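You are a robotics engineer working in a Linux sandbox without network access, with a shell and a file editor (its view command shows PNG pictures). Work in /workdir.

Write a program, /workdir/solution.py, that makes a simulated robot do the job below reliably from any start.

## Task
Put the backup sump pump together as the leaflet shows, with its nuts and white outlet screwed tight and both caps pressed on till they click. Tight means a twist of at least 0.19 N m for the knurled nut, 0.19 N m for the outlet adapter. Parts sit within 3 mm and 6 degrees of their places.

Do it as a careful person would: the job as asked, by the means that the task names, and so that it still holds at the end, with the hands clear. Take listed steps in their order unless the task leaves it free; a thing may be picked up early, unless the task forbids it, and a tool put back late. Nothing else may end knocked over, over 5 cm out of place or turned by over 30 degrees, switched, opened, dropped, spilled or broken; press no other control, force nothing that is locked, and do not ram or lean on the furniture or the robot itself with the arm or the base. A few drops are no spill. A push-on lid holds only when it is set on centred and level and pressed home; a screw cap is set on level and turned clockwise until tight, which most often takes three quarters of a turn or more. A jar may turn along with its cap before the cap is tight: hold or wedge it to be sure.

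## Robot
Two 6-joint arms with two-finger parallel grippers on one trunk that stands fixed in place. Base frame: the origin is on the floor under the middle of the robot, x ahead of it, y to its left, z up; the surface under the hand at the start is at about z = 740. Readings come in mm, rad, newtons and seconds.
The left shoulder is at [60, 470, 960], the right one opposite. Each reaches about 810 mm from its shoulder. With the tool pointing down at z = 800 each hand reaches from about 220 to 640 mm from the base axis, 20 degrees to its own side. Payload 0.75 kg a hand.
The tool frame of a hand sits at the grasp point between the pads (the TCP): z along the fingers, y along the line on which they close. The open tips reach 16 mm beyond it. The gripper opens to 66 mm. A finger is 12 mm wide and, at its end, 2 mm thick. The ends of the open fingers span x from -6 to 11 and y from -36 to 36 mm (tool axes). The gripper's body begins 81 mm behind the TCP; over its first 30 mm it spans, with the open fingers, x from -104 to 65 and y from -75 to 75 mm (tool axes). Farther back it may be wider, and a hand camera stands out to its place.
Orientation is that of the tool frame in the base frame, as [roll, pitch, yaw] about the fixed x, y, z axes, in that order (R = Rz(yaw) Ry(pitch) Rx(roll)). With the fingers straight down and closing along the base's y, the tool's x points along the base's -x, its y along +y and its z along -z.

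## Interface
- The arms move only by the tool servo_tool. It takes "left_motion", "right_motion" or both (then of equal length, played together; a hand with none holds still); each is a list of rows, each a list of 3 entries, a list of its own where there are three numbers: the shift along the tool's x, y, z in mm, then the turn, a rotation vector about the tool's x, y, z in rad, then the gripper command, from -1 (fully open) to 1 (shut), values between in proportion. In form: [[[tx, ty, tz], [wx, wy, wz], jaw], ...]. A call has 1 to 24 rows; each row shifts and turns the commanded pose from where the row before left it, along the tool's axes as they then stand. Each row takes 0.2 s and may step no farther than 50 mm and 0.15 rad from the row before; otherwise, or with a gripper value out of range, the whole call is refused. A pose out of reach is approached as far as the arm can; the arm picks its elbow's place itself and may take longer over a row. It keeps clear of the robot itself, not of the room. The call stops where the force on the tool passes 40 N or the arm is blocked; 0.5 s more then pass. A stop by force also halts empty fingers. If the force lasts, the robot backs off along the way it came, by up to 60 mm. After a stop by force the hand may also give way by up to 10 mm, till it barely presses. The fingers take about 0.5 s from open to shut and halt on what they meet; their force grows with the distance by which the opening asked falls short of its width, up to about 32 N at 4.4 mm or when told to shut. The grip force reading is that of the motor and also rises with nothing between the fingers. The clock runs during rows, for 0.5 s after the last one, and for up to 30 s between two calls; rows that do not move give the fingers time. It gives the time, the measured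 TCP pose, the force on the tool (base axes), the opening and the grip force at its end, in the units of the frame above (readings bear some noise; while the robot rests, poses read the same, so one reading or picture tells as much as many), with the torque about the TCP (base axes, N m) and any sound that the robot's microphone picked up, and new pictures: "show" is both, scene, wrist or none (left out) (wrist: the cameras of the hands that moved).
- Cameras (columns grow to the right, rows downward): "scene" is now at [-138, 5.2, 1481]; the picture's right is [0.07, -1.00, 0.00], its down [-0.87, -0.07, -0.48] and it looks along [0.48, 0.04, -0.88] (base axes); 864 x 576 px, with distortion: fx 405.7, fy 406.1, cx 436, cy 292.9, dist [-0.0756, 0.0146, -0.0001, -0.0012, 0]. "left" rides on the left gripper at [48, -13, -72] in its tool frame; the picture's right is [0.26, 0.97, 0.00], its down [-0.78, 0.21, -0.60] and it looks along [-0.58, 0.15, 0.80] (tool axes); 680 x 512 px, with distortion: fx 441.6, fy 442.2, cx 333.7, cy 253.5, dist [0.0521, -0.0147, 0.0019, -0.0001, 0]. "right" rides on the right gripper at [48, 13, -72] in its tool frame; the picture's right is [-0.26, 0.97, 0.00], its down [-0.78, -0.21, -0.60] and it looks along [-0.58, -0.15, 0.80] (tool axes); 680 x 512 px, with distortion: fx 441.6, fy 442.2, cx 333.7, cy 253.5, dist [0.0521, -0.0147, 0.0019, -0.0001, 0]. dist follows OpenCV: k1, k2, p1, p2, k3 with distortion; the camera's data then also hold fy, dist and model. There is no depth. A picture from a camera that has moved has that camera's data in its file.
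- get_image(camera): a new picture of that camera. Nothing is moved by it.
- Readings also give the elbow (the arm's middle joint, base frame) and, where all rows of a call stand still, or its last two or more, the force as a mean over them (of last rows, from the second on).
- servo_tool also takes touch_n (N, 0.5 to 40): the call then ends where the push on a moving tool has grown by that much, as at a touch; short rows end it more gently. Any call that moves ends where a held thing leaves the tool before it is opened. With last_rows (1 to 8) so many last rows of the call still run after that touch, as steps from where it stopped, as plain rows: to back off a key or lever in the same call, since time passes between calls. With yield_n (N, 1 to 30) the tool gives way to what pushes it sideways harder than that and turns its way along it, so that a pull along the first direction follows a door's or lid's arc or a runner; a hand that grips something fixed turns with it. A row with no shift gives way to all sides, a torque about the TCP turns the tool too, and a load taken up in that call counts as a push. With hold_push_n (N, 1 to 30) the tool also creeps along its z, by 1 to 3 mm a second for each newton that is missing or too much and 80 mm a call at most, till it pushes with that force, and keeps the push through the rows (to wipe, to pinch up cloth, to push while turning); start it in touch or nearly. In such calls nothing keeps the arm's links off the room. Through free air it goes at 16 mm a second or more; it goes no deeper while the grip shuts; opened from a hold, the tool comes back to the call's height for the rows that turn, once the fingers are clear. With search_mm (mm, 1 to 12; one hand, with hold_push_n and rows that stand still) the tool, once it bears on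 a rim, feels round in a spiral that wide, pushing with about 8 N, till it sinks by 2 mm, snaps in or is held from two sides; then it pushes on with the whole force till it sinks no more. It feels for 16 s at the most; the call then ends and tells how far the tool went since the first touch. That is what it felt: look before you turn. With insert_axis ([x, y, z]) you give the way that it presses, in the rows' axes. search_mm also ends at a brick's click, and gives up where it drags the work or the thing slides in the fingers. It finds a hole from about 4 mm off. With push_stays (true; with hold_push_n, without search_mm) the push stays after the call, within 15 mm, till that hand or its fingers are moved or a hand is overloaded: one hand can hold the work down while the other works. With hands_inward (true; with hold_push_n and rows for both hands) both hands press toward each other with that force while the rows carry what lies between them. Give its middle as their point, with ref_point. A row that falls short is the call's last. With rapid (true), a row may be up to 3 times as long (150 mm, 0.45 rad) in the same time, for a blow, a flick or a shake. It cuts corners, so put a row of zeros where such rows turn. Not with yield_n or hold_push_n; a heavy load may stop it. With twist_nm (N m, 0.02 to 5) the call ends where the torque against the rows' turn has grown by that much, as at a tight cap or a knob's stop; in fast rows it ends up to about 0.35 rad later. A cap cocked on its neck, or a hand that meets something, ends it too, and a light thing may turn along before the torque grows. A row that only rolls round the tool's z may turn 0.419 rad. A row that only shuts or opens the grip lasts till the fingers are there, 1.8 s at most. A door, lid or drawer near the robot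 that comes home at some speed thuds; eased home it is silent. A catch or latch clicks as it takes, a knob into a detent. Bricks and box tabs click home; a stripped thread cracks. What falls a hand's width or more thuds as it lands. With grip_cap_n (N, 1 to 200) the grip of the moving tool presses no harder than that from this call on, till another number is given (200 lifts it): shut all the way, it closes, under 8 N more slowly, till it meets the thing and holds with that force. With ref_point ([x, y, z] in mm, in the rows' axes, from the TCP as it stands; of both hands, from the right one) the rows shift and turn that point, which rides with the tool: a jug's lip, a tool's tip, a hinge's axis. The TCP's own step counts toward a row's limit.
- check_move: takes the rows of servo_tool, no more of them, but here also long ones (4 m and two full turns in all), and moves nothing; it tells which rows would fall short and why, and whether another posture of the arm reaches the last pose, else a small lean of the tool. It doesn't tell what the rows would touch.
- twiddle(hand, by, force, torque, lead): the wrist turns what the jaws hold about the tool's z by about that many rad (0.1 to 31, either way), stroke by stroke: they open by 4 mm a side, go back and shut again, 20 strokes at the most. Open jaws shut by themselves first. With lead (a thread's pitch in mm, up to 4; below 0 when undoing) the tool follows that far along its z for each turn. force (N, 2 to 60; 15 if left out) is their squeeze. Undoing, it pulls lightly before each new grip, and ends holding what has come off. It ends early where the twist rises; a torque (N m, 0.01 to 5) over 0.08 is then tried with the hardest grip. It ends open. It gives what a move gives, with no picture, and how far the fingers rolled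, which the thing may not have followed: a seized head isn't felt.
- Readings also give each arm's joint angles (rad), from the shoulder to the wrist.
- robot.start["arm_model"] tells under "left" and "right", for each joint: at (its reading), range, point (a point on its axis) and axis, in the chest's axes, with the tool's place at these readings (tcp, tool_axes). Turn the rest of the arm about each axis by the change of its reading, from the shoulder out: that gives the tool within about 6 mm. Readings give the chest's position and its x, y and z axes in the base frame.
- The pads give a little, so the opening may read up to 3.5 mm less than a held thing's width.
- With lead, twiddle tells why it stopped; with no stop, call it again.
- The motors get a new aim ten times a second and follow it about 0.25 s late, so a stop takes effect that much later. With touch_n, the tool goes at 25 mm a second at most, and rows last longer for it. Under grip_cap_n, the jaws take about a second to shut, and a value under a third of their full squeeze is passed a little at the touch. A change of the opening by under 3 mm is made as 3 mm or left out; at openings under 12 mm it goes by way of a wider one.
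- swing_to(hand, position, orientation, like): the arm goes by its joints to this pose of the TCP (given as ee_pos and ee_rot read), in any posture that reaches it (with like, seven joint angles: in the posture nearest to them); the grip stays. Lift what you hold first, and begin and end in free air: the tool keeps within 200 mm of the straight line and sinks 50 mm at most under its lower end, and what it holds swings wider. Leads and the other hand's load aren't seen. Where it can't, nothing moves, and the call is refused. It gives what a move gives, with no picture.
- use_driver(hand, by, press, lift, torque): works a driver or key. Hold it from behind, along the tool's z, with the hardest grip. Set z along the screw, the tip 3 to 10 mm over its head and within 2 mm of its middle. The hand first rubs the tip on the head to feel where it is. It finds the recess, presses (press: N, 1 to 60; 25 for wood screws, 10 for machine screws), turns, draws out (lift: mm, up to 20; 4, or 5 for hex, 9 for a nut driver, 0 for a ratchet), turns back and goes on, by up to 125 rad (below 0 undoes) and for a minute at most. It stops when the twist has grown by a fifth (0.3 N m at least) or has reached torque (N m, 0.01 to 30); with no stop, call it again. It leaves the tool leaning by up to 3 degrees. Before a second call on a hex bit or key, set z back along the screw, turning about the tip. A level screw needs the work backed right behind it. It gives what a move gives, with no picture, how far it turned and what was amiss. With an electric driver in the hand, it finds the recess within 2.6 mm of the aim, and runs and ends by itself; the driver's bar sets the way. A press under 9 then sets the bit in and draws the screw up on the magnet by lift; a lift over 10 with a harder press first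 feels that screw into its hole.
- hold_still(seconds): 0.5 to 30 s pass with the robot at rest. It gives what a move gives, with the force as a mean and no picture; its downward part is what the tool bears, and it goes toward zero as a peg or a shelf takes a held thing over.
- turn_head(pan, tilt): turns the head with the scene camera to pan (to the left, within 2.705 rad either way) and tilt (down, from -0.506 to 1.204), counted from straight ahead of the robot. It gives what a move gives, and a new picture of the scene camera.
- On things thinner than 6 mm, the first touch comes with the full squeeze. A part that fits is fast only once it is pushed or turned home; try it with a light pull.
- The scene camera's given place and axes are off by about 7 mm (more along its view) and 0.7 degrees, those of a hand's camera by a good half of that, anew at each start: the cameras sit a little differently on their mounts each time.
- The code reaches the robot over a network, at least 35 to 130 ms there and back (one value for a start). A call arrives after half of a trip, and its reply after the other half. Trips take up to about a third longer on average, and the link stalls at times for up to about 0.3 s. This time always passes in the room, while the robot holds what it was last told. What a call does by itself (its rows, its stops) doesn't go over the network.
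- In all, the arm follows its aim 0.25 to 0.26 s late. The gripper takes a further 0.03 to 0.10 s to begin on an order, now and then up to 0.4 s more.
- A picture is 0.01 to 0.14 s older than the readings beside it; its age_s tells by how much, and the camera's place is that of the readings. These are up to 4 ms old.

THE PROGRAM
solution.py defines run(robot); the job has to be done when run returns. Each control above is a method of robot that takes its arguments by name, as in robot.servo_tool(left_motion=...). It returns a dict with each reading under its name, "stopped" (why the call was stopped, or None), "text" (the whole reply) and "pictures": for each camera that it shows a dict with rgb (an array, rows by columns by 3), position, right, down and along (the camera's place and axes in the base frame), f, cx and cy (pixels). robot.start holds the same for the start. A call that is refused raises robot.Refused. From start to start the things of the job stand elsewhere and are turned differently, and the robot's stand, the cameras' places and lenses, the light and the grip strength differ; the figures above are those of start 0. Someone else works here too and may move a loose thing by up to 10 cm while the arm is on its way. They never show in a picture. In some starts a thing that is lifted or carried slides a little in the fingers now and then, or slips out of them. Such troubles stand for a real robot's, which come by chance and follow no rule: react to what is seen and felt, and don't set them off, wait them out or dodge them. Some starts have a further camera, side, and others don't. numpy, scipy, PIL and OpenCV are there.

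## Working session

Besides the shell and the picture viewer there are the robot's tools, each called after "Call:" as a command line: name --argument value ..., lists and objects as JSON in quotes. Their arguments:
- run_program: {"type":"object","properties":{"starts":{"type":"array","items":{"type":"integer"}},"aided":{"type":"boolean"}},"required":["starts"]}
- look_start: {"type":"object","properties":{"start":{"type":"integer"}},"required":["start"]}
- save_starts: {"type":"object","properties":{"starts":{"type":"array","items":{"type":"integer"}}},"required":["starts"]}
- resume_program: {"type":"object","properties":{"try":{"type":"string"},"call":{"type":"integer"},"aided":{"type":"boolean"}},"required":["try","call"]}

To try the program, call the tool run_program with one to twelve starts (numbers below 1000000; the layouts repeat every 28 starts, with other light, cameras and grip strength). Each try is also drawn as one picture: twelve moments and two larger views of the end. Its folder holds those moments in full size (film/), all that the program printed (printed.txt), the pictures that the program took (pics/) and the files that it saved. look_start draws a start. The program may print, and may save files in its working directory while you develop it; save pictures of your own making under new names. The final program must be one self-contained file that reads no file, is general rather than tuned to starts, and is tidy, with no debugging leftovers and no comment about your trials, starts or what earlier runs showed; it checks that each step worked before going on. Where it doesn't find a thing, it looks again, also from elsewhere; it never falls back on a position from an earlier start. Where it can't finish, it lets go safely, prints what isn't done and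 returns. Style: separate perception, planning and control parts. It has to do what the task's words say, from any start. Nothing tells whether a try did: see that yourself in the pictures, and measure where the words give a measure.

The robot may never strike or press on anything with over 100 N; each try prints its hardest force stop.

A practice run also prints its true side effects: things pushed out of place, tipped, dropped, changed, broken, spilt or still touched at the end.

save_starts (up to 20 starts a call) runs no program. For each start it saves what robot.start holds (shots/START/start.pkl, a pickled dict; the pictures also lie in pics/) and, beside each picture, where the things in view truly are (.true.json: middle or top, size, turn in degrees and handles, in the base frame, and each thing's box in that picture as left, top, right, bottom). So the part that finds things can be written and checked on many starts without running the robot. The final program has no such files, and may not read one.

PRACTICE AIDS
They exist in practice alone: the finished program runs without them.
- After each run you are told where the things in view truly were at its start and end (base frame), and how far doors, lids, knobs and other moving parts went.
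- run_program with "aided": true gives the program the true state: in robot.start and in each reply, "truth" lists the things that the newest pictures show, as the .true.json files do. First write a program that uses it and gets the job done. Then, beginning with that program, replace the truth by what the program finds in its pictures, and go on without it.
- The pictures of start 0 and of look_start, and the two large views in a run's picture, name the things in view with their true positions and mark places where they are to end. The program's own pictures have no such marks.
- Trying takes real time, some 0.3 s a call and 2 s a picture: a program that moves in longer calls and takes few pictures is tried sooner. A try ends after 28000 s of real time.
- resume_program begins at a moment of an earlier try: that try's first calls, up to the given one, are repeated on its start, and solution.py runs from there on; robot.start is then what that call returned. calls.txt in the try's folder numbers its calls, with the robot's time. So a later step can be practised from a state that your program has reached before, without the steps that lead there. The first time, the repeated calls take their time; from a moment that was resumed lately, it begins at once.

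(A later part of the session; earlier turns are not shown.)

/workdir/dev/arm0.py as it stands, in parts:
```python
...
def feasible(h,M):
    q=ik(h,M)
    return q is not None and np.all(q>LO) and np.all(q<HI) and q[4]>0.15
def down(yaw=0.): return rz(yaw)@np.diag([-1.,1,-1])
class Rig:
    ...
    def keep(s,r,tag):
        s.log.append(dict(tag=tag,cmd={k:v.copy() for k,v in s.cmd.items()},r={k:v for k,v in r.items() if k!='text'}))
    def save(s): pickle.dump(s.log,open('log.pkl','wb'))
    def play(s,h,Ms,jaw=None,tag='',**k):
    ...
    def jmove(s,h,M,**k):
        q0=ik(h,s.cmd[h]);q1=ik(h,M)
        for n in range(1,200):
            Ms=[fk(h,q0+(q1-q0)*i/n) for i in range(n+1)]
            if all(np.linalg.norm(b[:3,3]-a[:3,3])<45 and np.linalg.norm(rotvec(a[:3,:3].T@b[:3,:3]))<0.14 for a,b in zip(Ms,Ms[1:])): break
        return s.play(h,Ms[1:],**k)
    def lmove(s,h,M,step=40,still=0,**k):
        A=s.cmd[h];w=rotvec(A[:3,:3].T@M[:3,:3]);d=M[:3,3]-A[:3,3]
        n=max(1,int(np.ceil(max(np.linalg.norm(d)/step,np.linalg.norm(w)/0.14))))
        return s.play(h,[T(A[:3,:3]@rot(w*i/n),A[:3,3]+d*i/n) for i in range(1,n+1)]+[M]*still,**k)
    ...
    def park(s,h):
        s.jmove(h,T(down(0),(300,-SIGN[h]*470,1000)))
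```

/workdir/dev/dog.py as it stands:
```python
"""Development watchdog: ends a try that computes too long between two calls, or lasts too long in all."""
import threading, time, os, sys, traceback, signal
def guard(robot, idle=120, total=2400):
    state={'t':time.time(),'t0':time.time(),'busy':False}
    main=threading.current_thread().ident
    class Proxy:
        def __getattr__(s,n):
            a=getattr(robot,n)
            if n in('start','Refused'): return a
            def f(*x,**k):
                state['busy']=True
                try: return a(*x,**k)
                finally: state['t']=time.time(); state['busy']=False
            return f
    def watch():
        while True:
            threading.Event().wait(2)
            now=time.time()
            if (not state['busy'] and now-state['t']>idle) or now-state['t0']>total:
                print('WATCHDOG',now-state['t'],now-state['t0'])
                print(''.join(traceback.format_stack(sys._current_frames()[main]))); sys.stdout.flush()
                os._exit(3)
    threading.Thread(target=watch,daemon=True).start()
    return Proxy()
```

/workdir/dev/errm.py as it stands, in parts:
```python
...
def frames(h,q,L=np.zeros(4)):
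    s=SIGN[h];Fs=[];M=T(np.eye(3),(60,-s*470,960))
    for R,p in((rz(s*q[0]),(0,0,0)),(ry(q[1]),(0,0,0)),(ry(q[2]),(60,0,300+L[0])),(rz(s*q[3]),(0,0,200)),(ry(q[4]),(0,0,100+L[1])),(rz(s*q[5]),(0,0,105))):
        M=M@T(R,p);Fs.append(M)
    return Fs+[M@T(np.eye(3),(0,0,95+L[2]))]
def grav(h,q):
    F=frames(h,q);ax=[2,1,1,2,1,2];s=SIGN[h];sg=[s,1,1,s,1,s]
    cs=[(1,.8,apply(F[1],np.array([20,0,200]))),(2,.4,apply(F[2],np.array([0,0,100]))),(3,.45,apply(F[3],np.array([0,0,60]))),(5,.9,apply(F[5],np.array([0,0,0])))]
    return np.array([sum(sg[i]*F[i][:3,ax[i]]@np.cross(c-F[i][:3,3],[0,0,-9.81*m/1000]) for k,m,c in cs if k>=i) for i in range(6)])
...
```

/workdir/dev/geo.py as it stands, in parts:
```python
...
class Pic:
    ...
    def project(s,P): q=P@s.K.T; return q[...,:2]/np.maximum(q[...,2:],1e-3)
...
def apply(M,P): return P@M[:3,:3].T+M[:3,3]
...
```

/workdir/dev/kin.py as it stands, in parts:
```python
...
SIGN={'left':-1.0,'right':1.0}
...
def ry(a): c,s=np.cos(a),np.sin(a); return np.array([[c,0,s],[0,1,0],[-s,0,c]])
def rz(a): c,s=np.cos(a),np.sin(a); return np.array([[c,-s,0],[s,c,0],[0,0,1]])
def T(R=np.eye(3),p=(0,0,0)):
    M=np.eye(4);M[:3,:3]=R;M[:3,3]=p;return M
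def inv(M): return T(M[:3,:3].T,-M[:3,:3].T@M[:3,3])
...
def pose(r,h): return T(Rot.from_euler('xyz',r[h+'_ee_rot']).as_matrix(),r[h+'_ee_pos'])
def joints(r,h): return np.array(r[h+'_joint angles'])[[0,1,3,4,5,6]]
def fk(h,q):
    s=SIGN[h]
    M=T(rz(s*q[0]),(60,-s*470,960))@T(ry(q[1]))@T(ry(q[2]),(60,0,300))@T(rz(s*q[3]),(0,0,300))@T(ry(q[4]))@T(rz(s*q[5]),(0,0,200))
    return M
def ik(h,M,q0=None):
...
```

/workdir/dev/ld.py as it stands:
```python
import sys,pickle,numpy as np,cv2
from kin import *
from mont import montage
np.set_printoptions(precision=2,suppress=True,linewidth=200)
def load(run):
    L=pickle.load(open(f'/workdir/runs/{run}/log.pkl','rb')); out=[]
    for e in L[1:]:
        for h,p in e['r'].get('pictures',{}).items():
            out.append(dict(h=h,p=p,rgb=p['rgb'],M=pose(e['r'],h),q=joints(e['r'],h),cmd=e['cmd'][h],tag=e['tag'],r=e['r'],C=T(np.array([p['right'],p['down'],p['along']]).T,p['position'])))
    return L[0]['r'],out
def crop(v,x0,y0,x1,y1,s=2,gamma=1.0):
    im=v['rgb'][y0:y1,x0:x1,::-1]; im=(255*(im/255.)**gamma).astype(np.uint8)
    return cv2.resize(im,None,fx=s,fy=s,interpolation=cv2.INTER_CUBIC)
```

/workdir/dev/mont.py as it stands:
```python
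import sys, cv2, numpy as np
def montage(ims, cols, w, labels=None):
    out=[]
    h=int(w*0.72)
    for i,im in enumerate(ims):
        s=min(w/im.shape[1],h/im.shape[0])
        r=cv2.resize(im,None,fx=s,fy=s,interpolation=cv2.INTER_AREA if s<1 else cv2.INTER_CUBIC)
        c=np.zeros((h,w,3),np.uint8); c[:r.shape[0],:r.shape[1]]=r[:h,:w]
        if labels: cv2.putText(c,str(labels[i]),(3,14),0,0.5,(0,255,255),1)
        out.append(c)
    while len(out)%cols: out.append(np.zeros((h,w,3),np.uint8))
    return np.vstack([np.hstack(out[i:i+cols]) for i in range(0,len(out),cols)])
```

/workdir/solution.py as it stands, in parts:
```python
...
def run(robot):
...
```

Call:
run_program --starts '[0,20,22]' --aided true

```text
start 0: the program ran to its end; ended at 24 s after 15 calls; force stops 0; side effects: none; picture: runs/011_start0/film.png
truly, at the start (base frame, mm): pump housing middle [444.0, -18.0, 782.0], turned 102.0 degrees; impeller shaft middle [590.0, -195.0, 782.0], turned -90.0 degrees; impeller middle [405.0, 451.0, 766.0], turned 157.0 degrees; seal ring middle [402.0, 302.0, 752.0], turned -90.0 degrees; pump motor middle [553.0, 235.0, 776.0], turned 73.0 degrees; check poppet middle [539.0, -438.0, 759.0], turned -144.0 degrees; riser pipe middle [481.0, -465.0, 780.0], turned 126.0 degrees; float rod middle [590.0, -315.0, 811.0], turned -90.0 degrees; float bumper middle [288.0, -32.0, 747.0], turned -90.0 degrees; float middle [422.0, -264.0, 765.0], turned 106.0 degrees; knurled nut middle [431.0, -199.0, 748.0], turned -77.0 degrees; knurled nut middle [603.0, -29.0, 748.0], turned -138.0 degrees; knurled nut middle [379.0, 194.0, 748.0], turned 156.0 degrees; terminal cap middle [667.0, 483.0, 750.0], turned -83.0 degrees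; outlet adapter middle [510.0, -361.0, 763.0], turned 91.0 degrees; float stop middle [441.0, -356.0, 749.0], turned 31.0 degrees
truly, at the end (base frame, mm): pump housing middle [444.0, -18.0, 782.0], turned 102.0 degrees; impeller shaft middle [590.0, -195.0, 782.0], turned -90.0 degrees; impeller middle [405.0, 451.0, 766.0], turned 157.0 degrees; seal ring middle [402.0, 302.0, 752.0], turned -90.0 degrees; pump motor middle [553.0, 235.0, 776.0], turned 73.0 degrees; check poppet middle [539.0, -438.0, 759.0], turned -144.0 degrees; riser pipe middle [481.0, -465.0, 780.0], turned 126.0 degrees; float rod middle [590.0, -315.0, 811.0], turned -90.0 degrees; float bumper middle [288.0, -32.0, 747.0], turned -90.0 degrees; float middle [422.0, -264.0, 765.0], turned 106.0 degrees; knurled nut middle [431.0, -199.0, 748.0], turned -77.0 degrees; knurled nut middle [603.0, -29.0, 748.0], turned -138.0 degrees; knurled nut middle [379.0, 194.0, 748.0], turned 156.0 degrees; terminal cap middle [667.0, 483.0, 750.0], turned -83.0 degrees; outlet adapter middle [510.0, -361.0, 763.0], turned 91.0 degrees; float stop middle [441.0, -356.0, 749.0], turned 31.0 degrees

start 20: the program ran to its end; ended at 42 s after 26 calls; force stops 0; side effects: none; picture: runs/011_start20/film.png
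truly, at the start (base frame, mm): pump housing middle [595.0, 56.0, 782.0], turned -94.0 degrees; impeller shaft middle [640.0, -145.0, 782.0], turned -90.0 degrees; impeller middle [537.0, 568.0, 766.0], turned -5.0 degrees; seal ring middle [425.0, 335.0, 755.0], turned -90.0 degrees; pump motor middle [591.0, 297.0, 776.0], turned -78.0 degrees; check poppet middle [726.0, -266.0, 759.0], turned 44.0 degrees; riser pipe middle [468.0, -239.0, 780.0], turned 109.0 degrees; float rod middle [640.0, -265.0, 811.0], turned -90.0 degrees; float bumper middle [579.0, -291.0, 747.0], turned 48.0 degrees; float middle [573.0, -375.0, 765.0], turned 164.0 degrees; knurled nut middle [372.0, 114.0, 748.0], turned 148.0 degrees; knurled nut middle [347.0, -127.0, 748.0], turned 133.0 degrees; knurled nut middle [367.0, 231.0, 748.0], turned -34.0 degrees; terminal cap middle [729.0, 344.0, 750.0], turned 44.0 degrees; outlet adapter middle [555.0, -196.0, 763.0], turned 62.0 degrees; float stop middle [360.0, -9.0, 749.0], turned -80.0 degrees
truly, at the end (base frame, mm): pump housing middle [536.0, 56.0, 782.0], turned -75.0 degrees; impeller shaft middle [640.0, -145.0, 782.0], turned -90.0 degrees; impeller middle [537.0, 568.0, 766.0], turned -5.0 degrees; seal ring middle [425.0, 335.0, 755.0], turned -90.0 degrees; pump motor middle [591.0, 297.0, 776.0], turned -78.0 degrees; check poppet middle [726.0, -266.0, 759.0], turned 44.0 degrees; riser pipe middle [468.0, -239.0, 780.0], turned 109.0 degrees; float rod middle [640.0, -265.0, 811.0], turned -90.0 degrees; float bumper middle [579.0, -291.0, 747.0], turned 48.0 degrees; float middle [573.0, -375.0, 765.0], turned 164.0 degrees; knurled nut middle [372.0, 114.0, 748.0], turned 148.0 degrees; knurled nut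 middle [347.0, -127.0, 748.0], turned 133.0 degrees; knurled nut middle [367.0, 231.0, 748.0], turned -34.0 degrees; terminal cap middle [729.0, 344.0, 750.0], turned 44.0 degrees; outlet adapter middle [555.0, -196.0, 763.0], turned 62.0 degrees; float stop middle [360.0, -9.0, 749.0], turned -80.0 degrees
left fork 18.0 [634.2 166.7 767.3]
right bore 24.000000000000004 [586.7 -56.  808.6]
in ([634, 168, 763], [3, -1, 0]) ([587, -52, 811], [12, 10, 5])  [([595.0, 56.0], -94.0)]
drag ([624, 169, 764], [25, -12, -1]) ([578, -51, 813], [25, 20, 3])  [([592.0, 56.0], -93.0)]
drag ([607, 168, 768], [23, -11, 1]) ([563, -54, 817], [24, 19, 3])  [([579.0, 54.0], -92.0)]
drag ([588, 167, 771], [22, -10, 1]) ([546, -55, 820], [24, 18, 5])  [([563.0, 52.0], -91.0)]
drag ([570, 168, 772], [20, -9, 3]) ([508, -58, 801], [2, 2, 2])  [([554.0, 53.0], -88.0)]
drag ([554, 170, 774], [22, -11, 3]) ([487, -62, 785], [9, 11, -5])  [([548.0, 54.0], -84.0)]
drag ([538, 170, 778], [22, -11, 3]) ([466, -63, 785], [8, 10, -5])  [([542.0, 55.0], -79.0)]
drag ([523, 170, 781], [1, -2, 0]) ([450, -63, 787], [-5, -4, 0]) stopped in row 5 (left hand):  [([536.0, 56.0], -75.0)]
end ([527, 172, 869], [1, 0, -5]) ([454, -66, 874], [1, 1, -6])  [([536.0, 56.0], -75.0)]

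start 22: the program ran to its end; ended at 40 s after 26 calls; force stops 0; side effects: none; picture: runs/011_start22/film.png
truly, at the start (base frame, mm): pump housing middle [629.0, 100.0, 782.0], turned -93.0 degrees; impeller shaft middle [690.0, -95.0, 782.0], turned -90.0 degrees; impeller middle [486.0, 514.0, 766.0], turned -16.0 degrees; seal ring middle [475.0, 385.0, 755.0], turned -90.0 degrees; pump motor middle [656.0, 358.0, 776.0], turned 43.0 degrees; check poppet middle [730.0, -165.0, 759.0], turned -104.0 degrees; riser pipe middle [455.0, -262.0, 780.0], turned -33.0 degrees; float rod middle [690.0, -215.0, 811.0], turned -90.0 degrees; float bumper middle [599.0, -121.0, 747.0], turned -163.0 degrees; float middle [505.0, -167.0, 765.0], turned -19.0 degrees; knurled nut middle [502.0, 219.0, 748.0], turned -116.0 degrees; knurled nut middle [480.0, 288.0, 748.0], turned -46.0 degrees; knurled nut middle [464.0, 139.0, 748.0], turned 0.0 degrees; terminal cap middle [734.0, 532.0, 750.0], turned -95.0 degrees; outlet adapter middle [609.0, -314.0, 763.0], turned -144.0 degrees; float stop middle [404.0, -61.0, 749.0], turned 8.0 degrees
truly, at the end (base frame, mm): pump housing middle [587.0, 107.0, 782.0], turned -65.0 degrees; impeller shaft middle [690.0, -95.0, 782.0], turned -90.0 degrees; impeller middle [486.0, 514.0, 766.0], turned -16.0 degrees; seal ring middle [475.0, 385.0, 755.0], turned -90.0 degrees; pump motor middle [656.0, 358.0, 776.0], turned 43.0 degrees; check poppet middle [730.0, -165.0, 759.0], turned -104.0 degrees; riser pipe middle [455.0, -262.0, 780.0], turned -33.0 degrees; float rod middle [690.0, -215.0, 811.0], turned -90.0 degrees; float middle [505.0, -167.0, 765.0], turned -19.0 degrees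; knurled nut middle [502.0, 219.0, 748.0], turned -116.0 degrees; knurled nut middle [480.0, 288.0, 748.0], turned -46.0 degrees; knurled nut middle [464.0, 139.0, 748.0], turned 0.0 degrees; terminal cap middle [734.0, 532.0, 750.0], turned -95.0 degrees; float stop middle [404.0, -61.0, 749.0], turned 8.0 degrees; leaflet middle [886.0, 60.0, 873.0], turned -83.0 degrees
left fork 21.0 [666.8 212.6 768.2]
right bore 42.0 [620.3 -13.3 812.2]
in ([668, 213, 768], [-6, 4, 2]) ([620, -9, 817], [10, 12, 4])  [([629.0, 100.0], -93.0)]
drag ([658, 216, 764], [26, -11, -1]) ([614, -21, 813], [18, 14, 4])  [([627.0, 100.0], -92.0)]
drag ([642, 219, 770], [24, -10, 0]) ([580, -16, 797], [6, 7, -1])  [([621.0, 101.0], -89.0)]
drag ([625, 219, 773], [23, -9, 2]) ([560, -21, 785], [10, 11, -5])  [([615.0, 102.0], -85.0)]
drag ([608, 220, 776], [25, -10, 2]) ([540, -21, 786], [8, 10, -6])  [([609.0, 103.0], -80.0)]
drag ([591, 219, 779], [27, -10, 1]) ([522, -22, 788], [8, 10, -5])  [([602.0, 103.0], -76.0)]
drag ([573, 219, 781], [27, -10, 2]) ([502, -22, 788], [7, 9, -5])  [([595.0, 105.0], -71.0)]
drag ([556, 219, 783], [28, -11, 2]) ([484, -22, 790], [7, 8, -5])  [([588.0, 107.0], -66.0)]
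end ([561, 221, 868], [0, 0, -5]) ([489, -25, 874], [0, 0, -5])  [([587.0, 107.0], -65.0)]
```

```bash
cd /workdir/dev; cat > t1.py <<'E'
from ld import *
from geo import *
L=pickle.load(open('/workdir/runs/011_start0/log.pkl','rb'))
ims=[]
for e in L:
    if e['tag']=='see':
        p=e['r']['pictures']['right'];pic=Pic(p);C=T(np.array([p['right'],p['down'],p['along']]).T,p['position']);M=inv(C)@pose(e['r'],'left')
        im=(255*(pic.rgb[...,::-1]/255.)**0.5).astype(np.uint8).copy()
        B=np.array([(x,y,z) for x in(-104,65) for y in(-75,75) for z in(-81,-111)],float);uv=pic.project(apply(M,B)).astype(int)
        for i in range(8):
            for j in range(i):
                if (B[i]!=B[j]).sum()==1: cv2.line(im,tuple(uv[i]),tuple(uv[j]),(0,255,0),1)
        u=pic.project(apply(M,np.array([(0,0,0),(30,0,0),(0,30,0.)]))).astype(int);cv2.line(im,tuple(u[0]),tuple(u[1]),(0,0,255),2);cv2.line(im,tuple(u[0]),tuple(u[2]),(255,0,0),2)
        ims.append(im[::-1,::-1])
cv2.imwrite('../view/a.png',montage(ims,3,640))
E
python t1.py
cat > t2.py <<'E'
from ld import *
from errm import frames,grav
def jac(h,q):
    F=frames(h,q);ax=[2,1,1,2,1,2];s=SIGN[h];sg=[s,1,1,s,1,s];p=F[6][:3,3]
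    return np.array([np.r_[np.cross(sg[i]*F[i][:3,ax[i]],p-F[i][:3,3])/1000,sg[i]*F[i][:3,ax[i]]] for i in range(6)]).T
for run in('008_start3','008_start9','008_start18','007_start0'):
  _,V=load(run)
  for h in SIGN:
    E=[];Tq=[];G=[]
    for v in V:
        if v['h']!=h or np.linalg.norm(v['cmd'][:3,3]-v['M'][:3,3])>25: continue
        q=ik(h,v['M']);c=ik(h,v['cmd'])
        if c is None or q is None: continue
        E.append(c-q);Tq.append(jac(h,q).T@np.r_[v['r'][h+'_ft_force'],v['r'][h+'_moment']]);G.append(grav(h,q))
    E,Tq,G=map(np.array,(E,Tq,G));o=[]
    for j in range(6):
        A=np.c_[E[:,j],G[:,j],np.ones(len(E))];x=np.linalg.lstsq(A,-Tq[:,j],rcond=None)[0]
        o.append('k%.0f g%.2f c%.2f r%.2f f%.2f |'%(*x,np.std(A@x+Tq[:,j]),np.percentile(np.abs(Tq[:,j]),85)))
    print(run[4:],h[0],*o)
E
python t2.py
```

```text
start3 l k32 g0.00 c-0.01 r0.34 f0.54 | k-17 g-0.09 c-0.01 r0.60 f1.15 | k142 g-1.49 c7.10 r1.60 f3.03 | k7 g0.15 c0.02 r0.15 f0.23 | k-120 g-0.93 c0.09 r1.46 f2.27 | k1 g0.00 c0.00 r0.04 f0.06 |
start3 r k-40 g0.00 c-0.13 r0.38 f0.59 | k-24 g-0.13 c0.26 r0.63 f1.26 | k107 g-2.25 c10.38 r2.03 f3.50 | k-8 g-0.58 c-0.01 r0.12 f0.19 | k30 g-2.65 c0.30 r1.93 f2.75 | k-5 g0.00 c-0.00 r0.03 f0.06 |
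start9 l k-4 g0.00 c0.00 r0.43 f0.60 | k-15 g-0.09 c-0.04 r0.79 f1.29 | k172 g-1.02 c5.16 r1.67 f3.22 | k-0 g-0.24 c-0.04 r0.16 f0.27 | k-183 g-1.51 c0.15 r1.73 f2.74 | k0 g0.00 c-0.01 r0.04 f0.04 |
start9 r k-47 g0.00 c-0.12 r0.60 f0.89 | k-31 g-0.04 c-0.92 r0.69 f1.94 | k136 g-1.73 c7.29 r1.67 f3.57 | k2 g-0.09 c-0.00 r0.13 f0.18 | k-122 g-4.50 c0.04 r1.83 f2.91 | k1 g0.00 c0.00 r0.03 f0.05 |
start18 l k15 g0.00 c0.14 r0.49 f0.76 | k-10 g-0.16 c0.61 r0.69 f1.23 | k93 g-4.03 c16.85 r2.02 f2.97 | k1 g-0.58 c-0.04 r0.13 f0.29 | k11 g-0.70 c0.08 r2.00 f2.81 | k-3 g0.00 c0.01 r0.04 f0.07 |
start18 r k36 g0.00 c0.02 r0.56 f0.89 | k-32 g0.02 c-1.19 r0.93 f1.69 | k104 g-3.28 c14.40 r2.14 f3.70 | k24 g-0.03 c-0.02 r0.12 f0.17 | k-53 g-3.57 c0.35 r2.19 f3.02 | k2 g0.00 c0.01 r0.03 f0.05 |
start0 l k-1 g0.00 c0.04 r0.28 f0.40 | k-8 g0.05 c0.53 r0.50 f1.32 | k37 g-0.28 c1.36 r0.59 f1.10 | k-0 g-0.42 c0.02 r0.12 f0.18 | k-28 g1.21 c-0.21 r0.40 f0.43 | k0 g0.00 c0.01 r0.05 f0.07 |
start0 r k10 g0.00 c0.06 r0.20 f0.29 | k-6 g0.07 c0.66 r0.26 f1.41 | k11 g0.09 c0.64 r0.39 f1.21 | k-1 g1.14 c-0.02 r0.09 f0.12 | k1 g0.95 c0.17 r0.40 f0.61 | k-0 g0.00 c-0.01 r0.03 f0.06 |
```

View /workdir/view/a.png

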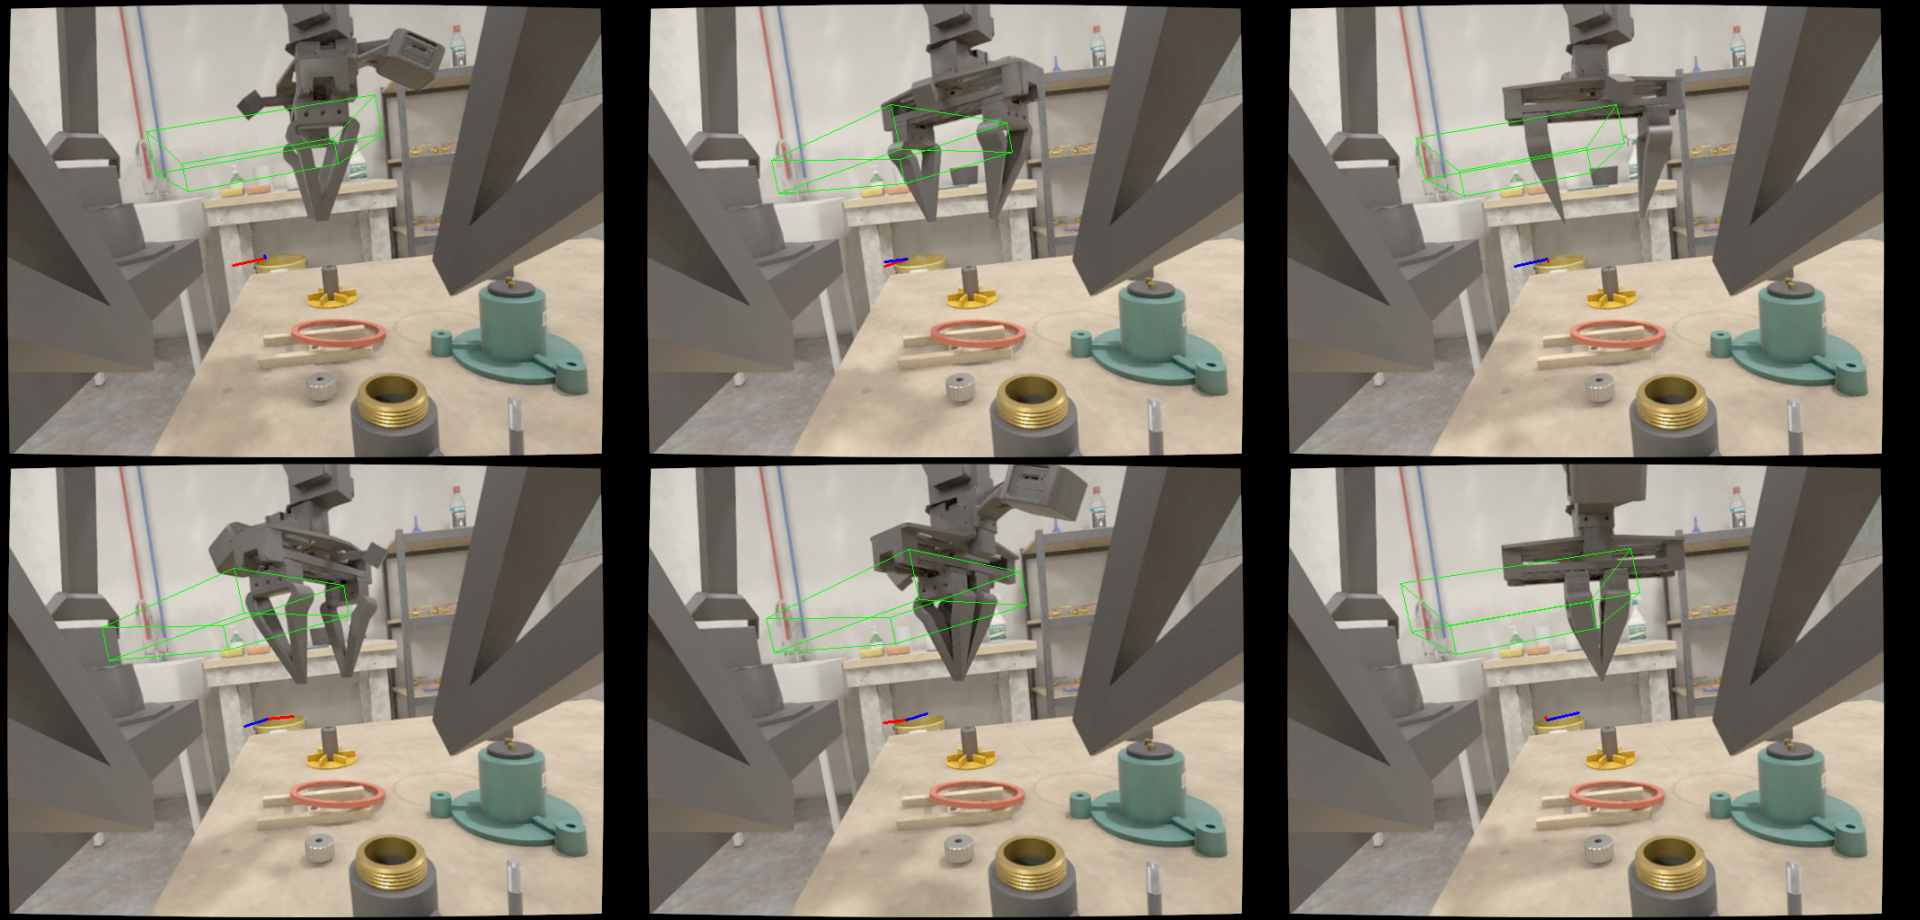

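```bash
cd /workdir; cat > solution.py <<'E'
import sys; sys.path.insert(0,'/workdir/dev')
from arm0 import *
from dog import guard
def run(robot):
    robot=guard(robot,total=900)
    np.set_printoptions(precision=1,suppress=True,linewidth=200)
    g=Rig(robot);h='left';f=open('out.txt','w')
    def H(r): return [(t['centre'][:2],t['yaw']) for t in r.get('truth',[]) if 'housing' in t['name']]
    def say(t,r): print(t,np.array(r[h+'_ee_pos']),np.array(r[h+'_ft_force']),np.array(r[h+'_moment'])*10,np.degrees(ik(h,g.cmd[h])-joints(r,h)),r[h+'_gripper_width'],(r['stopped'] or '')[:50],H(r),file=f,flush=True)
    t=[t for t in robot.start['truth'] if 'housing' in t['name']][0]
    a=np.radians(t['yaw']);u=np.array([np.cos(a),np.sin(a),0]);c=np.r_[t['centre'][:2],740]-6*u
    g.park('right');g.park('left')
    az=np.arctan2(c[1]-470,c[0]-60);p=c+rz(az)@[0,58.5,46]
    for lean in np.radians(np.arange(0,60,3)):
        R=rz(az)@ry(-lean)@down(0);M=T(R,p)
        if feasible(h,M) and feasible(h,T(R,p+[0,0,60])) and ik(h,M)[2]>0.6: break
    print(np.degrees(lean),p,file=f)
    g.jmove(h,T(R,p+[0,0,120])@T(np.eye(3),(0,0,-30)))
    for back in(45,0):
        P=T(R,p+[0,0,back]);qd=ik(h,P);qc=qd+ik(h,g.cmd[h])-joints(g.r,h)
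        for k in range(3):
            r=g.lmove(h,fk(h,qc),step=10);qc=qc+(qd-joints(r,h))*0.9
    say('grip',g.lmove(h,g.cmd[h],jaw=1,still=4,show='wrist'))
    G=g.cmd[h].copy();q0=ik(h,G)
    for j,d in((3,4),(4,4),(5,4),(1,-2.5),(2,3)):
        for s in(1,-1):
            q=q0.copy();q[j]+=np.radians(d*s);say('j%d'%j,g.lmove(h,fk(h,q),step=4,still=2))
            if g.r['stopped']: g.cmd[h]=pose(g.r,h)
        g.lmove(h,G,step=4)
    q=q0.copy()
    for k in range(16):
        q[0]+=np.radians(1.3);q[3]+=np.radians(0.0)
        say('drag',g.lmove(h,fk(h,q),step=3,show='wrist' if k%3==0 else 'none'))
        if g.r['stopped']: g.cmd[h]=pose(g.r,h);break
    g.lmove(h,pose(g.r,h),step=6)
    g.lmove(h,g.cmd[h],jaw=-1,still=3);say('end',g.lmove(h,T(R,g.cmd[h][:3,3]+[0,0,100]),step=20,show='both'))
    g.save()
E
```

```text
(no output)
```

Call:
run_program --starts '[18,22]' --aided true

```text
start 18: the program crashed; ended at 5 s after 2 calls; force stops 0; side effects: none; picture: runs/012_start18/film.png
truly, at the start (base frame, mm): pump housing middle [503.0, 89.0, 782.0], turned -87.0 degrees; impeller shaft middle [590.0, -95.0, 782.0], turned -90.0 degrees; impeller middle [692.0, 542.0, 766.0], turned -80.0 degrees; seal ring middle [376.0, 385.0, 755.0], turned -92.0 degrees; pump motor middle [541.0, 353.0, 776.0], turned -56.0 degrees; check poppet middle [379.0, 36.0, 759.0], turned 55.0 degrees; riser pipe middle [406.0, -235.0, 780.0], turned -16.0 degrees; float rod middle [590.0, -215.0, 811.0], turned -90.0 degrees; float bumper middle [386.0, 152.0, 747.0], turned -59.0 degrees; float middle [712.0, -217.0, 765.0], turned 100.0 degrees; knurled nut middle [620.0, 167.0, 748.0], turned -62.0 degrees; knurled nut middle [351.0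, 201.0, 748.0], turned 142.0 degrees; knurled nut middle [487.0, -206.0, 748.0], turned -20.0 degrees; terminal cap middle [557.0, 496.0, 750.0], turned -36.0 degrees; outlet adapter middle [534.0, -300.0, 763.0], turned 175.0 degrees; float stop middle [319.0, 55.0, 749.0], turned -128.0 degrees
truly, at the end (base frame, mm): pump housing middle [503.0, 89.0, 782.0], turned -87.0 degrees; impeller shaft middle [590.0, -95.0, 782.0], turned -90.0 degrees; impeller middle [692.0, 542.0, 766.0], turned -80.0 degrees; seal ring middle [376.0, 385.0, 755.0], turned -92.0 degrees; pump motor middle [541.0, 353.0, 776.0], turned -56.0 degrees; check poppet middle [379.0, 36.0, 759.0], turned 55.0 degrees; riser pipe middle [406.0, -235.0, 780.0], turned -16.0 degrees; float rod middle [590.0, -215.0, 811.0], turned -90.0 degrees; float bumper middle [386.0, 152.0, 747.0], turned -59.0 degrees; float middle [712.0, -217.0, 765.0], turned 100.0 degrees; knurled nut middle [620.0, 167.0, 748.0], turned -62.0 degrees; knurled nut middle [351.0, 201.0, 748.0], turned 142.0 degrees; knurled nut middle [487.0, -206.0, 748.0], turned -20.0 degrees; terminal cap middle [557.0, 496.0, 750.0], turned -36.0 degrees; outlet adapter middle [534.0, -300.0, 763.0], turned 175.0 degrees; float stop middle [319.0, 55.0, 749.0], turned -128.0 degrees
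Traceback (most recent call last):
  File "solution.py", line 18, in run
    g.jmove(h,T(R,p+[0,0,120])@T(np.eye(3),(0,0,-30)))
    ~~~~~~~^^^^^^^^^^^^^^^^^^^^^^^^^^^^^^^^^^^^^^^^^^^
  File "/workdir/dev/arm0.py", line 32, in jmove
    Ms=[fk(h,q0+(q1-q0)*i/n) for i in range(n+1)]
                 ~~^~~
TypeError: unsupported operand type(s) for -: 'NoneType' and 'float'

start 22: the program ran to its end; ended at 62 s after 34 calls; force stops 0; side effects: none; picture: runs/012_start22/film.png
truly, at the start (base frame, mm): pump housing middle [629.0, 100.0, 782.0], turned -93.0 degrees; impeller shaft middle [690.0, -95.0, 782.0], turned -90.0 degrees; impeller middle [486.0, 514.0, 766.0], turned -16.0 degrees; seal ring middle [475.0, 385.0, 755.0], turned -90.0 degrees; pump motor middle [656.0, 358.0, 776.0], turned 43.0 degrees; check poppet middle [730.0, -165.0, 759.0], turned -104.0 degrees; riser pipe middle [455.0, -262.0, 780.0], turned -33.0 degrees; float rod middle [690.0, -215.0, 811.0], turned -90.0 degrees; float bumper middle [599.0, -121.0, 747.0], turned -163.0 degrees; float middle [505.0, -167.0, 765.0], turned -19.0 degrees; knurled nut middle [502.0, 219.0, 748.0], turned -116.0 degrees; knurled nut middle [480.0, 288.0, 748.0], turned -46.0 degrees; knurled nut middle [464.0, 139.0, 748.0], turned 0.0 degrees; terminal cap middle [734.0, 532.0, 750.0], turned -95.0 degrees; outlet adapter middle [609.0, -314.0, 763.0], turned -144.0 degrees; float stop middle [404.0, -61.0, 749.0], turned 8.0 degrees
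truly, at the end (base frame, mm): pump housing middle [628.0, 101.0, 782.0], turned -92.0 degrees; impeller shaft middle [690.0, -95.0, 782.0], turned -90.0 degrees; impeller middle [486.0, 514.0, 766.0], turned -16.0 degrees; seal ring middle [475.0, 385.0, 755.0], turned -90.0 degrees; pump motor middle [656.0, 358.0, 776.0], turned 43.0 degrees; check poppet middle [730.0, -165.0, 759.0], turned -104.0 degrees; riser pipe middle [455.0, -262.0, 780.0], turned -33.0 degrees; float rod middle [690.0, -215.0, 811.0], turned -90.0 degrees; float bumper middle [599.0, -121.0, 747.0], turned -163.0 degrees; float middle [505.0, -167.0, 765.0], turned -19.0 degrees; knurled nut middle [502.0, 219.0, 748.0], turned -116.0 degrees; knurled nut middle [480.0, 288.0, 748.0], turned -46.0 degrees; knurled nut middle [464.0, 139.0, 748.0], turned 0.0 degrees; outlet adapter middle [609.0, -314.0, 763.0], turned -144.0 degrees; float stop middle [404.0, -61.0, 749.0], turned 8.0 degrees; leaflet middle [886.0, 60.0, 873.0], turned -83.0 degrees
!!  stopped in row 6 (left hand): the arm was blocked; the commanded pose is now the measured one []
```

```bash
cd /workdir; cat runs/012_start*/out.txt
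```

```text
0.0 [540.5 139.6 786. ]
27.0 [660.8 155.3 786. ]
grip [660.8 155.1 785.7] [ 7.7 -3.1  6.7] [ 0.4  2.7 -3.1] [ 0.2 -0.6  1.8 -0.3 -1.2  0.7] 33.5  [([629.0, 100.0], -93.0)]
j3 [661.  155.1 785.9] [-11.9   8.3   4.9] [ 6.5 -3.  -4.1] [ 0.7 -0.7  1.8  1.4 -1.3  2.6] 33.4  [([629.0, 100.0], -93.0)]
j3 [660.7 155.  784.6] [ 3.1 -2.   2.9] [-5.9  3.6 -3.9] [-0.6 -0.7  1.7 -0.7 -1.   0.3] 33.4  [([629.0, 100.0], -93.0)]
j4 [655.2 157.8 784.6] [ 4.  -3.4  0.8] [ 2.  -6.3  3. ] [ 0.2 -0.6  2.3  0.2  0.2 -0.7] 33.4  [([625.0, 101.0], -91.0)]
j4 [663.5 153.8 782.6] [-16.1   9.3   8.4] [ 3.   4.9 -6.3] [ 0.2 -0.7  0.8 -0.2 -2.9  3.6] 33.3  [([630.0, 100.0], -93.0)]
j5 [662.3 154.6 783. ] [10.  -3.6  0. ] [ 0.8 -2.8 -9.1] [ 0.2 -0.6  0.8 -0.1  0.5  6.2] 33.5  [([629.0, 100.0], -93.0)]
j5 [662.1 154.7 783. ] [ 3.1 -2.1  0.3] [ 0.2 -2.7  2. ] [ 0.2 -0.6  0.8 -0.1  0.4 -0.9] 33.2  [([629.0, 100.0], -93.0)]
j1 [659.9 155.7 783.1] [ 26.4 -13.2  -8.4] [ 4.9  3.3 -3. ] [ 0.2 -2.9  0.8  0.2 -0.4  1.7] 33.2  [([628.0, 101.0], -92.0)]
j1 [660.6 155.4 782.7] [-11.3   8.1  20.5] [ 1.1 -0.7 -3.3] [ 0.2  1.5  1.8  0.1 -1.   1.8] 33.2  [([628.0, 101.0], -92.0)]
j2 [659.9 155.6 783.1] [ 27.8 -13.8   5.4] [ 5.9  2.8 -2.8] [0.2 0.1 2.6 0.  0.8 1.9] 33.2  [([628.0, 101.0], -92.0)]
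j2 [660.2 155.4 782.8] [-17.8  11.    0.2] [-3.   5.8 -6.2] [ 0.2 -1.5  0.2  0.1 -2.6  1.4] 33.2  [([628.0, 101.0], -92.0)]
drag [660.2 155.5 783.1] [7.5 0.1 2.6] [-1.5  1.7 -4.5] [ 1.5 -0.6  1.2  0.2 -0.6  1.7] 33.2  [([628.0, 101.0], -92.0)]
drag [660.1 155.4 783.2] [-9.  10.5  0.8] [-3.2 -1.6 -3.3] [ 2.6 -0.6  1.4  0.4 -0.9  1.7] 33.2  [([628.0, 101.0], -92.0)]
drag [660.1 155.4 783.3] [-9.3 14.8  0.1] [-5.4 -1.6 -4. ] [ 3.9 -0.7  1.5  0.5 -1.   1.7] 33.2  [([628.0, 101.0], -92.0)]
drag [660.1 155.4 783.4] [-2.6 12.3  2.1] [-2.8  0.7 -3.1] [ 5.1 -0.7  1.6  0.7 -1.2  1.5] 33.2  [([628.0, 101.0], -92.0)]
drag [660.1 155.4 783.5] [-2.3 14.8  3.3] [-3.8 -0.5 -3.2] [ 6.4 -0.7  1.6  0.8 -1.2  1.5] 33.2  [([628.0, 101.0], -92.0)]
drag [660.2 155.5 782.6] [11.5 -7.2  1.4] [ 3.1  3.2 -0.6] [ 7.7 -0.8  1.7  1.1 -1.   1.5] 33.2 stopped in row 6 (left hand): the arm was blocked; [([628.0, 101.0], -92.0)]
end [655.4 156.2 863.3] [ 1.7 -1.1 -5.1] [-0.5 -1.8  0. ] [-0.2 -0.5 -2.2  0.1  1.4  0. ] 66.0  [([628.0, 101.0], -92.0)]
```

```bash
cd /workdir/dev; cat > t2.py <<'E'
from ld import *
from errm import frames,grav
for run in('008_start3','008_start9','008_start18','007_start0'):
  L=pickle.load(open(f'/workdir/runs/{run}/log.pkl','rb'))
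  for h in SIGN:
    E=[];S=[];G=[]
    for a,b in zip(L,L[1:]):
        if b['tag']!='view' or np.abs(a['cmd'][h]-b['cmd'][h]).max()<1: continue
        M=pose(b['r'],h)
        if np.linalg.norm(b['cmd'][h][:3,3]-M[:3,3])>25: continue
        q=ik(h,M);c=ik(h,b['cmd'][h]);qa=ik(h,pose(a['r'],h))
        if c is None or q is None or qa is None: continue
        E.append(np.degrees(c-q));S.append(np.degrees(q-qa));G.append(grav(h,q))
    E,S,G=map(np.array,(E,S,G));o=[]
    for j in range(6):
        k=np.abs(S[:,j])>2;s=np.sign(S[k,j]);g=G[k,j]
        A=np.c_[g,s,s*np.abs(g),np.ones(k.sum())];P=np.diag([1e-3,1e-3,1e-3 if j in(1,2) else 10,1e-3 if j in(1,2) else 10])
        x=np.linalg.solve(A.T@A+P,A.T@E[k,j])
        o.append(('g%.2f f%.2f fg%.2f c%.2f r%.2f|'%(*x,np.std(A@x-E[k,j]))) if j in(1,2) else 'g%.2f f%.2f r%.2f|'%(*x[:2],np.std(A@x-E[k,j])))
    print(run[9:],h[0],*o)
    if run=='008_start9' and h=='left':
        for e,s,g in zip(E,S,G): print(e,s.round(),g[1:5].round(1))
E
python t2.py
```

```text
3 l g0.00 f0.06 r0.11| g-0.08 f0.20 fg0.08 c-0.25 r0.17| g0.28 f4.42 fg-0.95 c-1.70 r0.43| g-0.38 f0.19 r0.22| g-0.95 f0.15 r0.22| g0.00 f0.28 r0.22|
3 r g0.00 f0.01 r0.12| g-0.08 f0.08 fg0.07 c-0.20 r0.33| g-1.39 f-3.79 fg0.97 c5.49 r0.52| g-0.60 f0.22 r0.23| g0.16 f0.20 r0.33| g0.00 f0.21 r0.20|
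9 l g0.00 f0.11 r0.11| g-0.17 f0.91 fg0.01 c0.37 r0.34| g-0.02 f1.66 fg-0.27 c-0.29 r0.39| g-0.48 f0.21 r0.28| g-0.15 f0.15 r0.24| g0.00 f0.26 r0.20|
[ 0.1   0.76  0.24 -0.   -0.41 -0.32] [  6.   3.  16. -11. -24. -24.] [6.8 4.  0.2 0.1]
[ 0.24  0.52 -0.85  0.04  0.09 -0.13] [  5.  17. -29. -19.  -5. 152.] [9.  4.5 0.4 0.3]
[-0.05 -0.1   0.41  0.16 -0.4  -0.36] [-14.  15. -24.  38.  22. -76.] [10.   4.3 -0.1  0.1]
[ 0.07 -0.93  0.03 -0.91 -0.02  0.74] [-23. -30.  54. -12. -40.  43.] [7.2 4.2 0.  0.4]
[-0.07 -0.44 -0.77  0.22  0.25 -0.33] [  22.   41.  -70.   13.   68. -104.] [10.2  3.9 -0.1 -0.2]
[ 0.01 -2.37  0.65 -0.46 -0.35  0.43] [ 13. -25.  44. -20. -32.  24.] [ 8.6  4.   0.2 -0. ]
[-0.17 -1.73 -0.04  0.58 -0.13 -0.  ] [-15. -15.  30.  37. -50.  30.] [ 7.3  4.2 -0.2  0.4]
[-0.19 -1.49 -1.24 -0.31  0.44 -0.16] [ -23.   -3.   -9.  -42.   50. -134.] [ 6.7  3.9  0.3 -0.1]
[-0.07 -0.2  -1.59  0.18  0.44 -0.35] [  7.  23. -39.  18.   2. -89.] [ 9.4  4.3 -0.   0.1]
[ 0.04 -2.2   0.33 -0.92 -0.49  0.46] [ 12.  -4.  10. -17.  -9.  12.] [9.  4.4 0.2 0.2]
[ 0.14 -0.46 -0.79  0.23 -0.    0.4 ] [  9.   7. -19.  24.  11. 221.] [ 9.6  4.4 -0.1  0.2]
[-0.39 -1.49  0.32 -0.04 -0.16 -0.25] [-26. -47.  89.  21. -57. -58.] [ 4.2  3.8 -0.1  0.4]
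[ 0.16 -0.33 -0.96 -0.27  0.09 -0.27] [  14.   16.  -40.  -42.   30. -144.] [6.6 4.5 0.2 0.4]
[ 0.16 -0.34 -0.94 -0.21  0.1   0.02] [ 22.  33. -37.  -6.  13. 246.] [9.7 4.4 0.3 0.2]
[ 0.14 -1.82 -0.22  0.14  0.2  -0.28] [  3. -23.  44.   0. -30. -17.] [7.3 4.1 0.1 0.4]
[-0.25 -2.07  0.02  0.43  0.2  -0.41] [-37.  -8.   1.  30.  19. -58.] [ 6.4  4.1 -0.2  0.2]
[ 0.09 -0.44 -0.85 -0.23  0.03 -0.41] [  16.   37.  -68.  -26.   37. -191.] [10.   4.2  0.2  0.1]
[ 0.14 -1.78 -0.34  0.32  0.11  0.06] [  7.   1.  12.  22.  -6. 204.] [10.   4.2 -0.1  0. ]
[ 0.01 -2.25  0.29 -0.18 -0.44  0.09] [  2. -11.  10.  -0.  -7.   9.] [ 9.3  4.3 -0.1  0.1]
[-0.09 -1.23  0.4   0.22 -0.54 -0.36] [-33. -45.  78.  18. -45. -75.] [ 4.   3.7 -0.2  0.3]
[ 0.18 -0.19 -1.1  -0.02  0.03 -0.39] [   2.   31.  -49.   -1.   20. -178.] [ 8.1  4.3 -0.3  0.2]
[-0.   -1.91  0.34  0.28 -0.46 -0.17] [ 25.  -4.   7.  -5. -11. 261.] [ 7.7  4.3 -0.2  0.4]
9 r g0.00 f-0.01 r0.13| g-0.22 f1.93 fg-0.10 c0.90 r0.24| g0.93 f4.49 fg-0.87 c-4.34 r0.53| g-0.81 f0.22 r0.16| g-0.74 f0.24 r0.37| g0.00 f0.20 r0.19|
18 l g0.00 f0.02 r0.14| g-0.22 f1.64 fg-0.09 c0.85 r0.24| g0.66 f8.27 fg-1.86 c-2.98 r0.55| g-0.61 f0.29 r0.30| g-0.99 f0.10 r0.35| g0.00 f0.30 r0.27|
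18 r g0.00 f0.00 r0.14| g-0.47 f1.05 fg0.02 c3.17 r0.40| g0.18 f0.77 fg-0.05 c-1.03 r0.72| g-0.92 f0.09 r0.17| g-0.13 f0.36 r0.45| g0.00 f0.31 r0.18|Traceback (most recent call last):
  File "/workdir/dev/t2.py", line 16, in <module>
    k=np.abs(S[:,j])>2;s=np.sign(S[k,j]);g=G[k,j]
             ~^^^^^
IndexError: too many indices for array: array is 1-dimensional, but 2 were indexed
```

```bash
cd /workdir; cat > solution.py <<'E'
import sys; sys.path.insert(0,'/workdir/dev')
from arm0 import *
from dog import guard
def run(robot):
    robot=guard(robot,total=900)
    g=Rig(robot);h='right'
    g.park('left')
    M=T(down(0.6),(420,-80,900));g.jmove(h,M);q=ik(h,M)
    d=np.radians([.06,.25,.25,.1,.12,.1])
    for s,n in((1,12),(-1,16),(1,14)):
        for k in range(n):
            q=q+s*d;g.play(h,[fk(h,q)],tag='step')
        g.r=robot.hold_still(seconds=3);g.keep(g.r,'hold')
    for s in(-1,1,-1,1):
        q=q+s*d*13;g.play(h,[fk(h,q)],tag='jump');g.r=robot.hold_still(seconds=1);g.keep(g.r,'hold')
    for s in(-1,1,-1,1):
        g.play(h,[fk(h,q+s*d*13*(i+1)/4) for i in range(4)],tag='ramp');q=q+s*d*13;g.r=robot.hold_still(seconds=1);g.keep(g.r,'hold')
    g.save()
E
cat > dev/t3.py <<'E'
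from ld import *
import sys
from PIL import Image,ImageDraw
runs=sys.argv[1:];im=Image.new('RGB',(1800,300*len(runs)),'white');D=ImageDraw.Draw(im)
for i,run in enumerate(runs):
    L=pickle.load(open(f'/workdir/runs/{run}/log.pkl','rb'))[2:]
    C=np.degrees([ik('right',e['cmd']['right']) for e in L]);Q=np.degrees([ik('right',pose(e['r'],'right')) for e in L]);Q2=np.degrees([joints(e['r'],'right') for e in L])
    for j in range(6):
        c,q=C[:,j],Q[:,j];lo,hi=min(c.min(),q.min()),max(c.max(),q.max())
        for y,col in((c,'blue'),(q,'red'),(Q2[:,j],'green')):
            D.line([(300*j+5+k*290/len(y),300*i+290-(v-lo)/(hi-lo)*270) for k,v in enumerate(y)],fill=col)
        D.text((300*j+5,300*i),f'{run} q{j+1} range {hi-lo:.1f}',fill='black')
im.save('../view/a.png')
E
```

```text
(no output)
```

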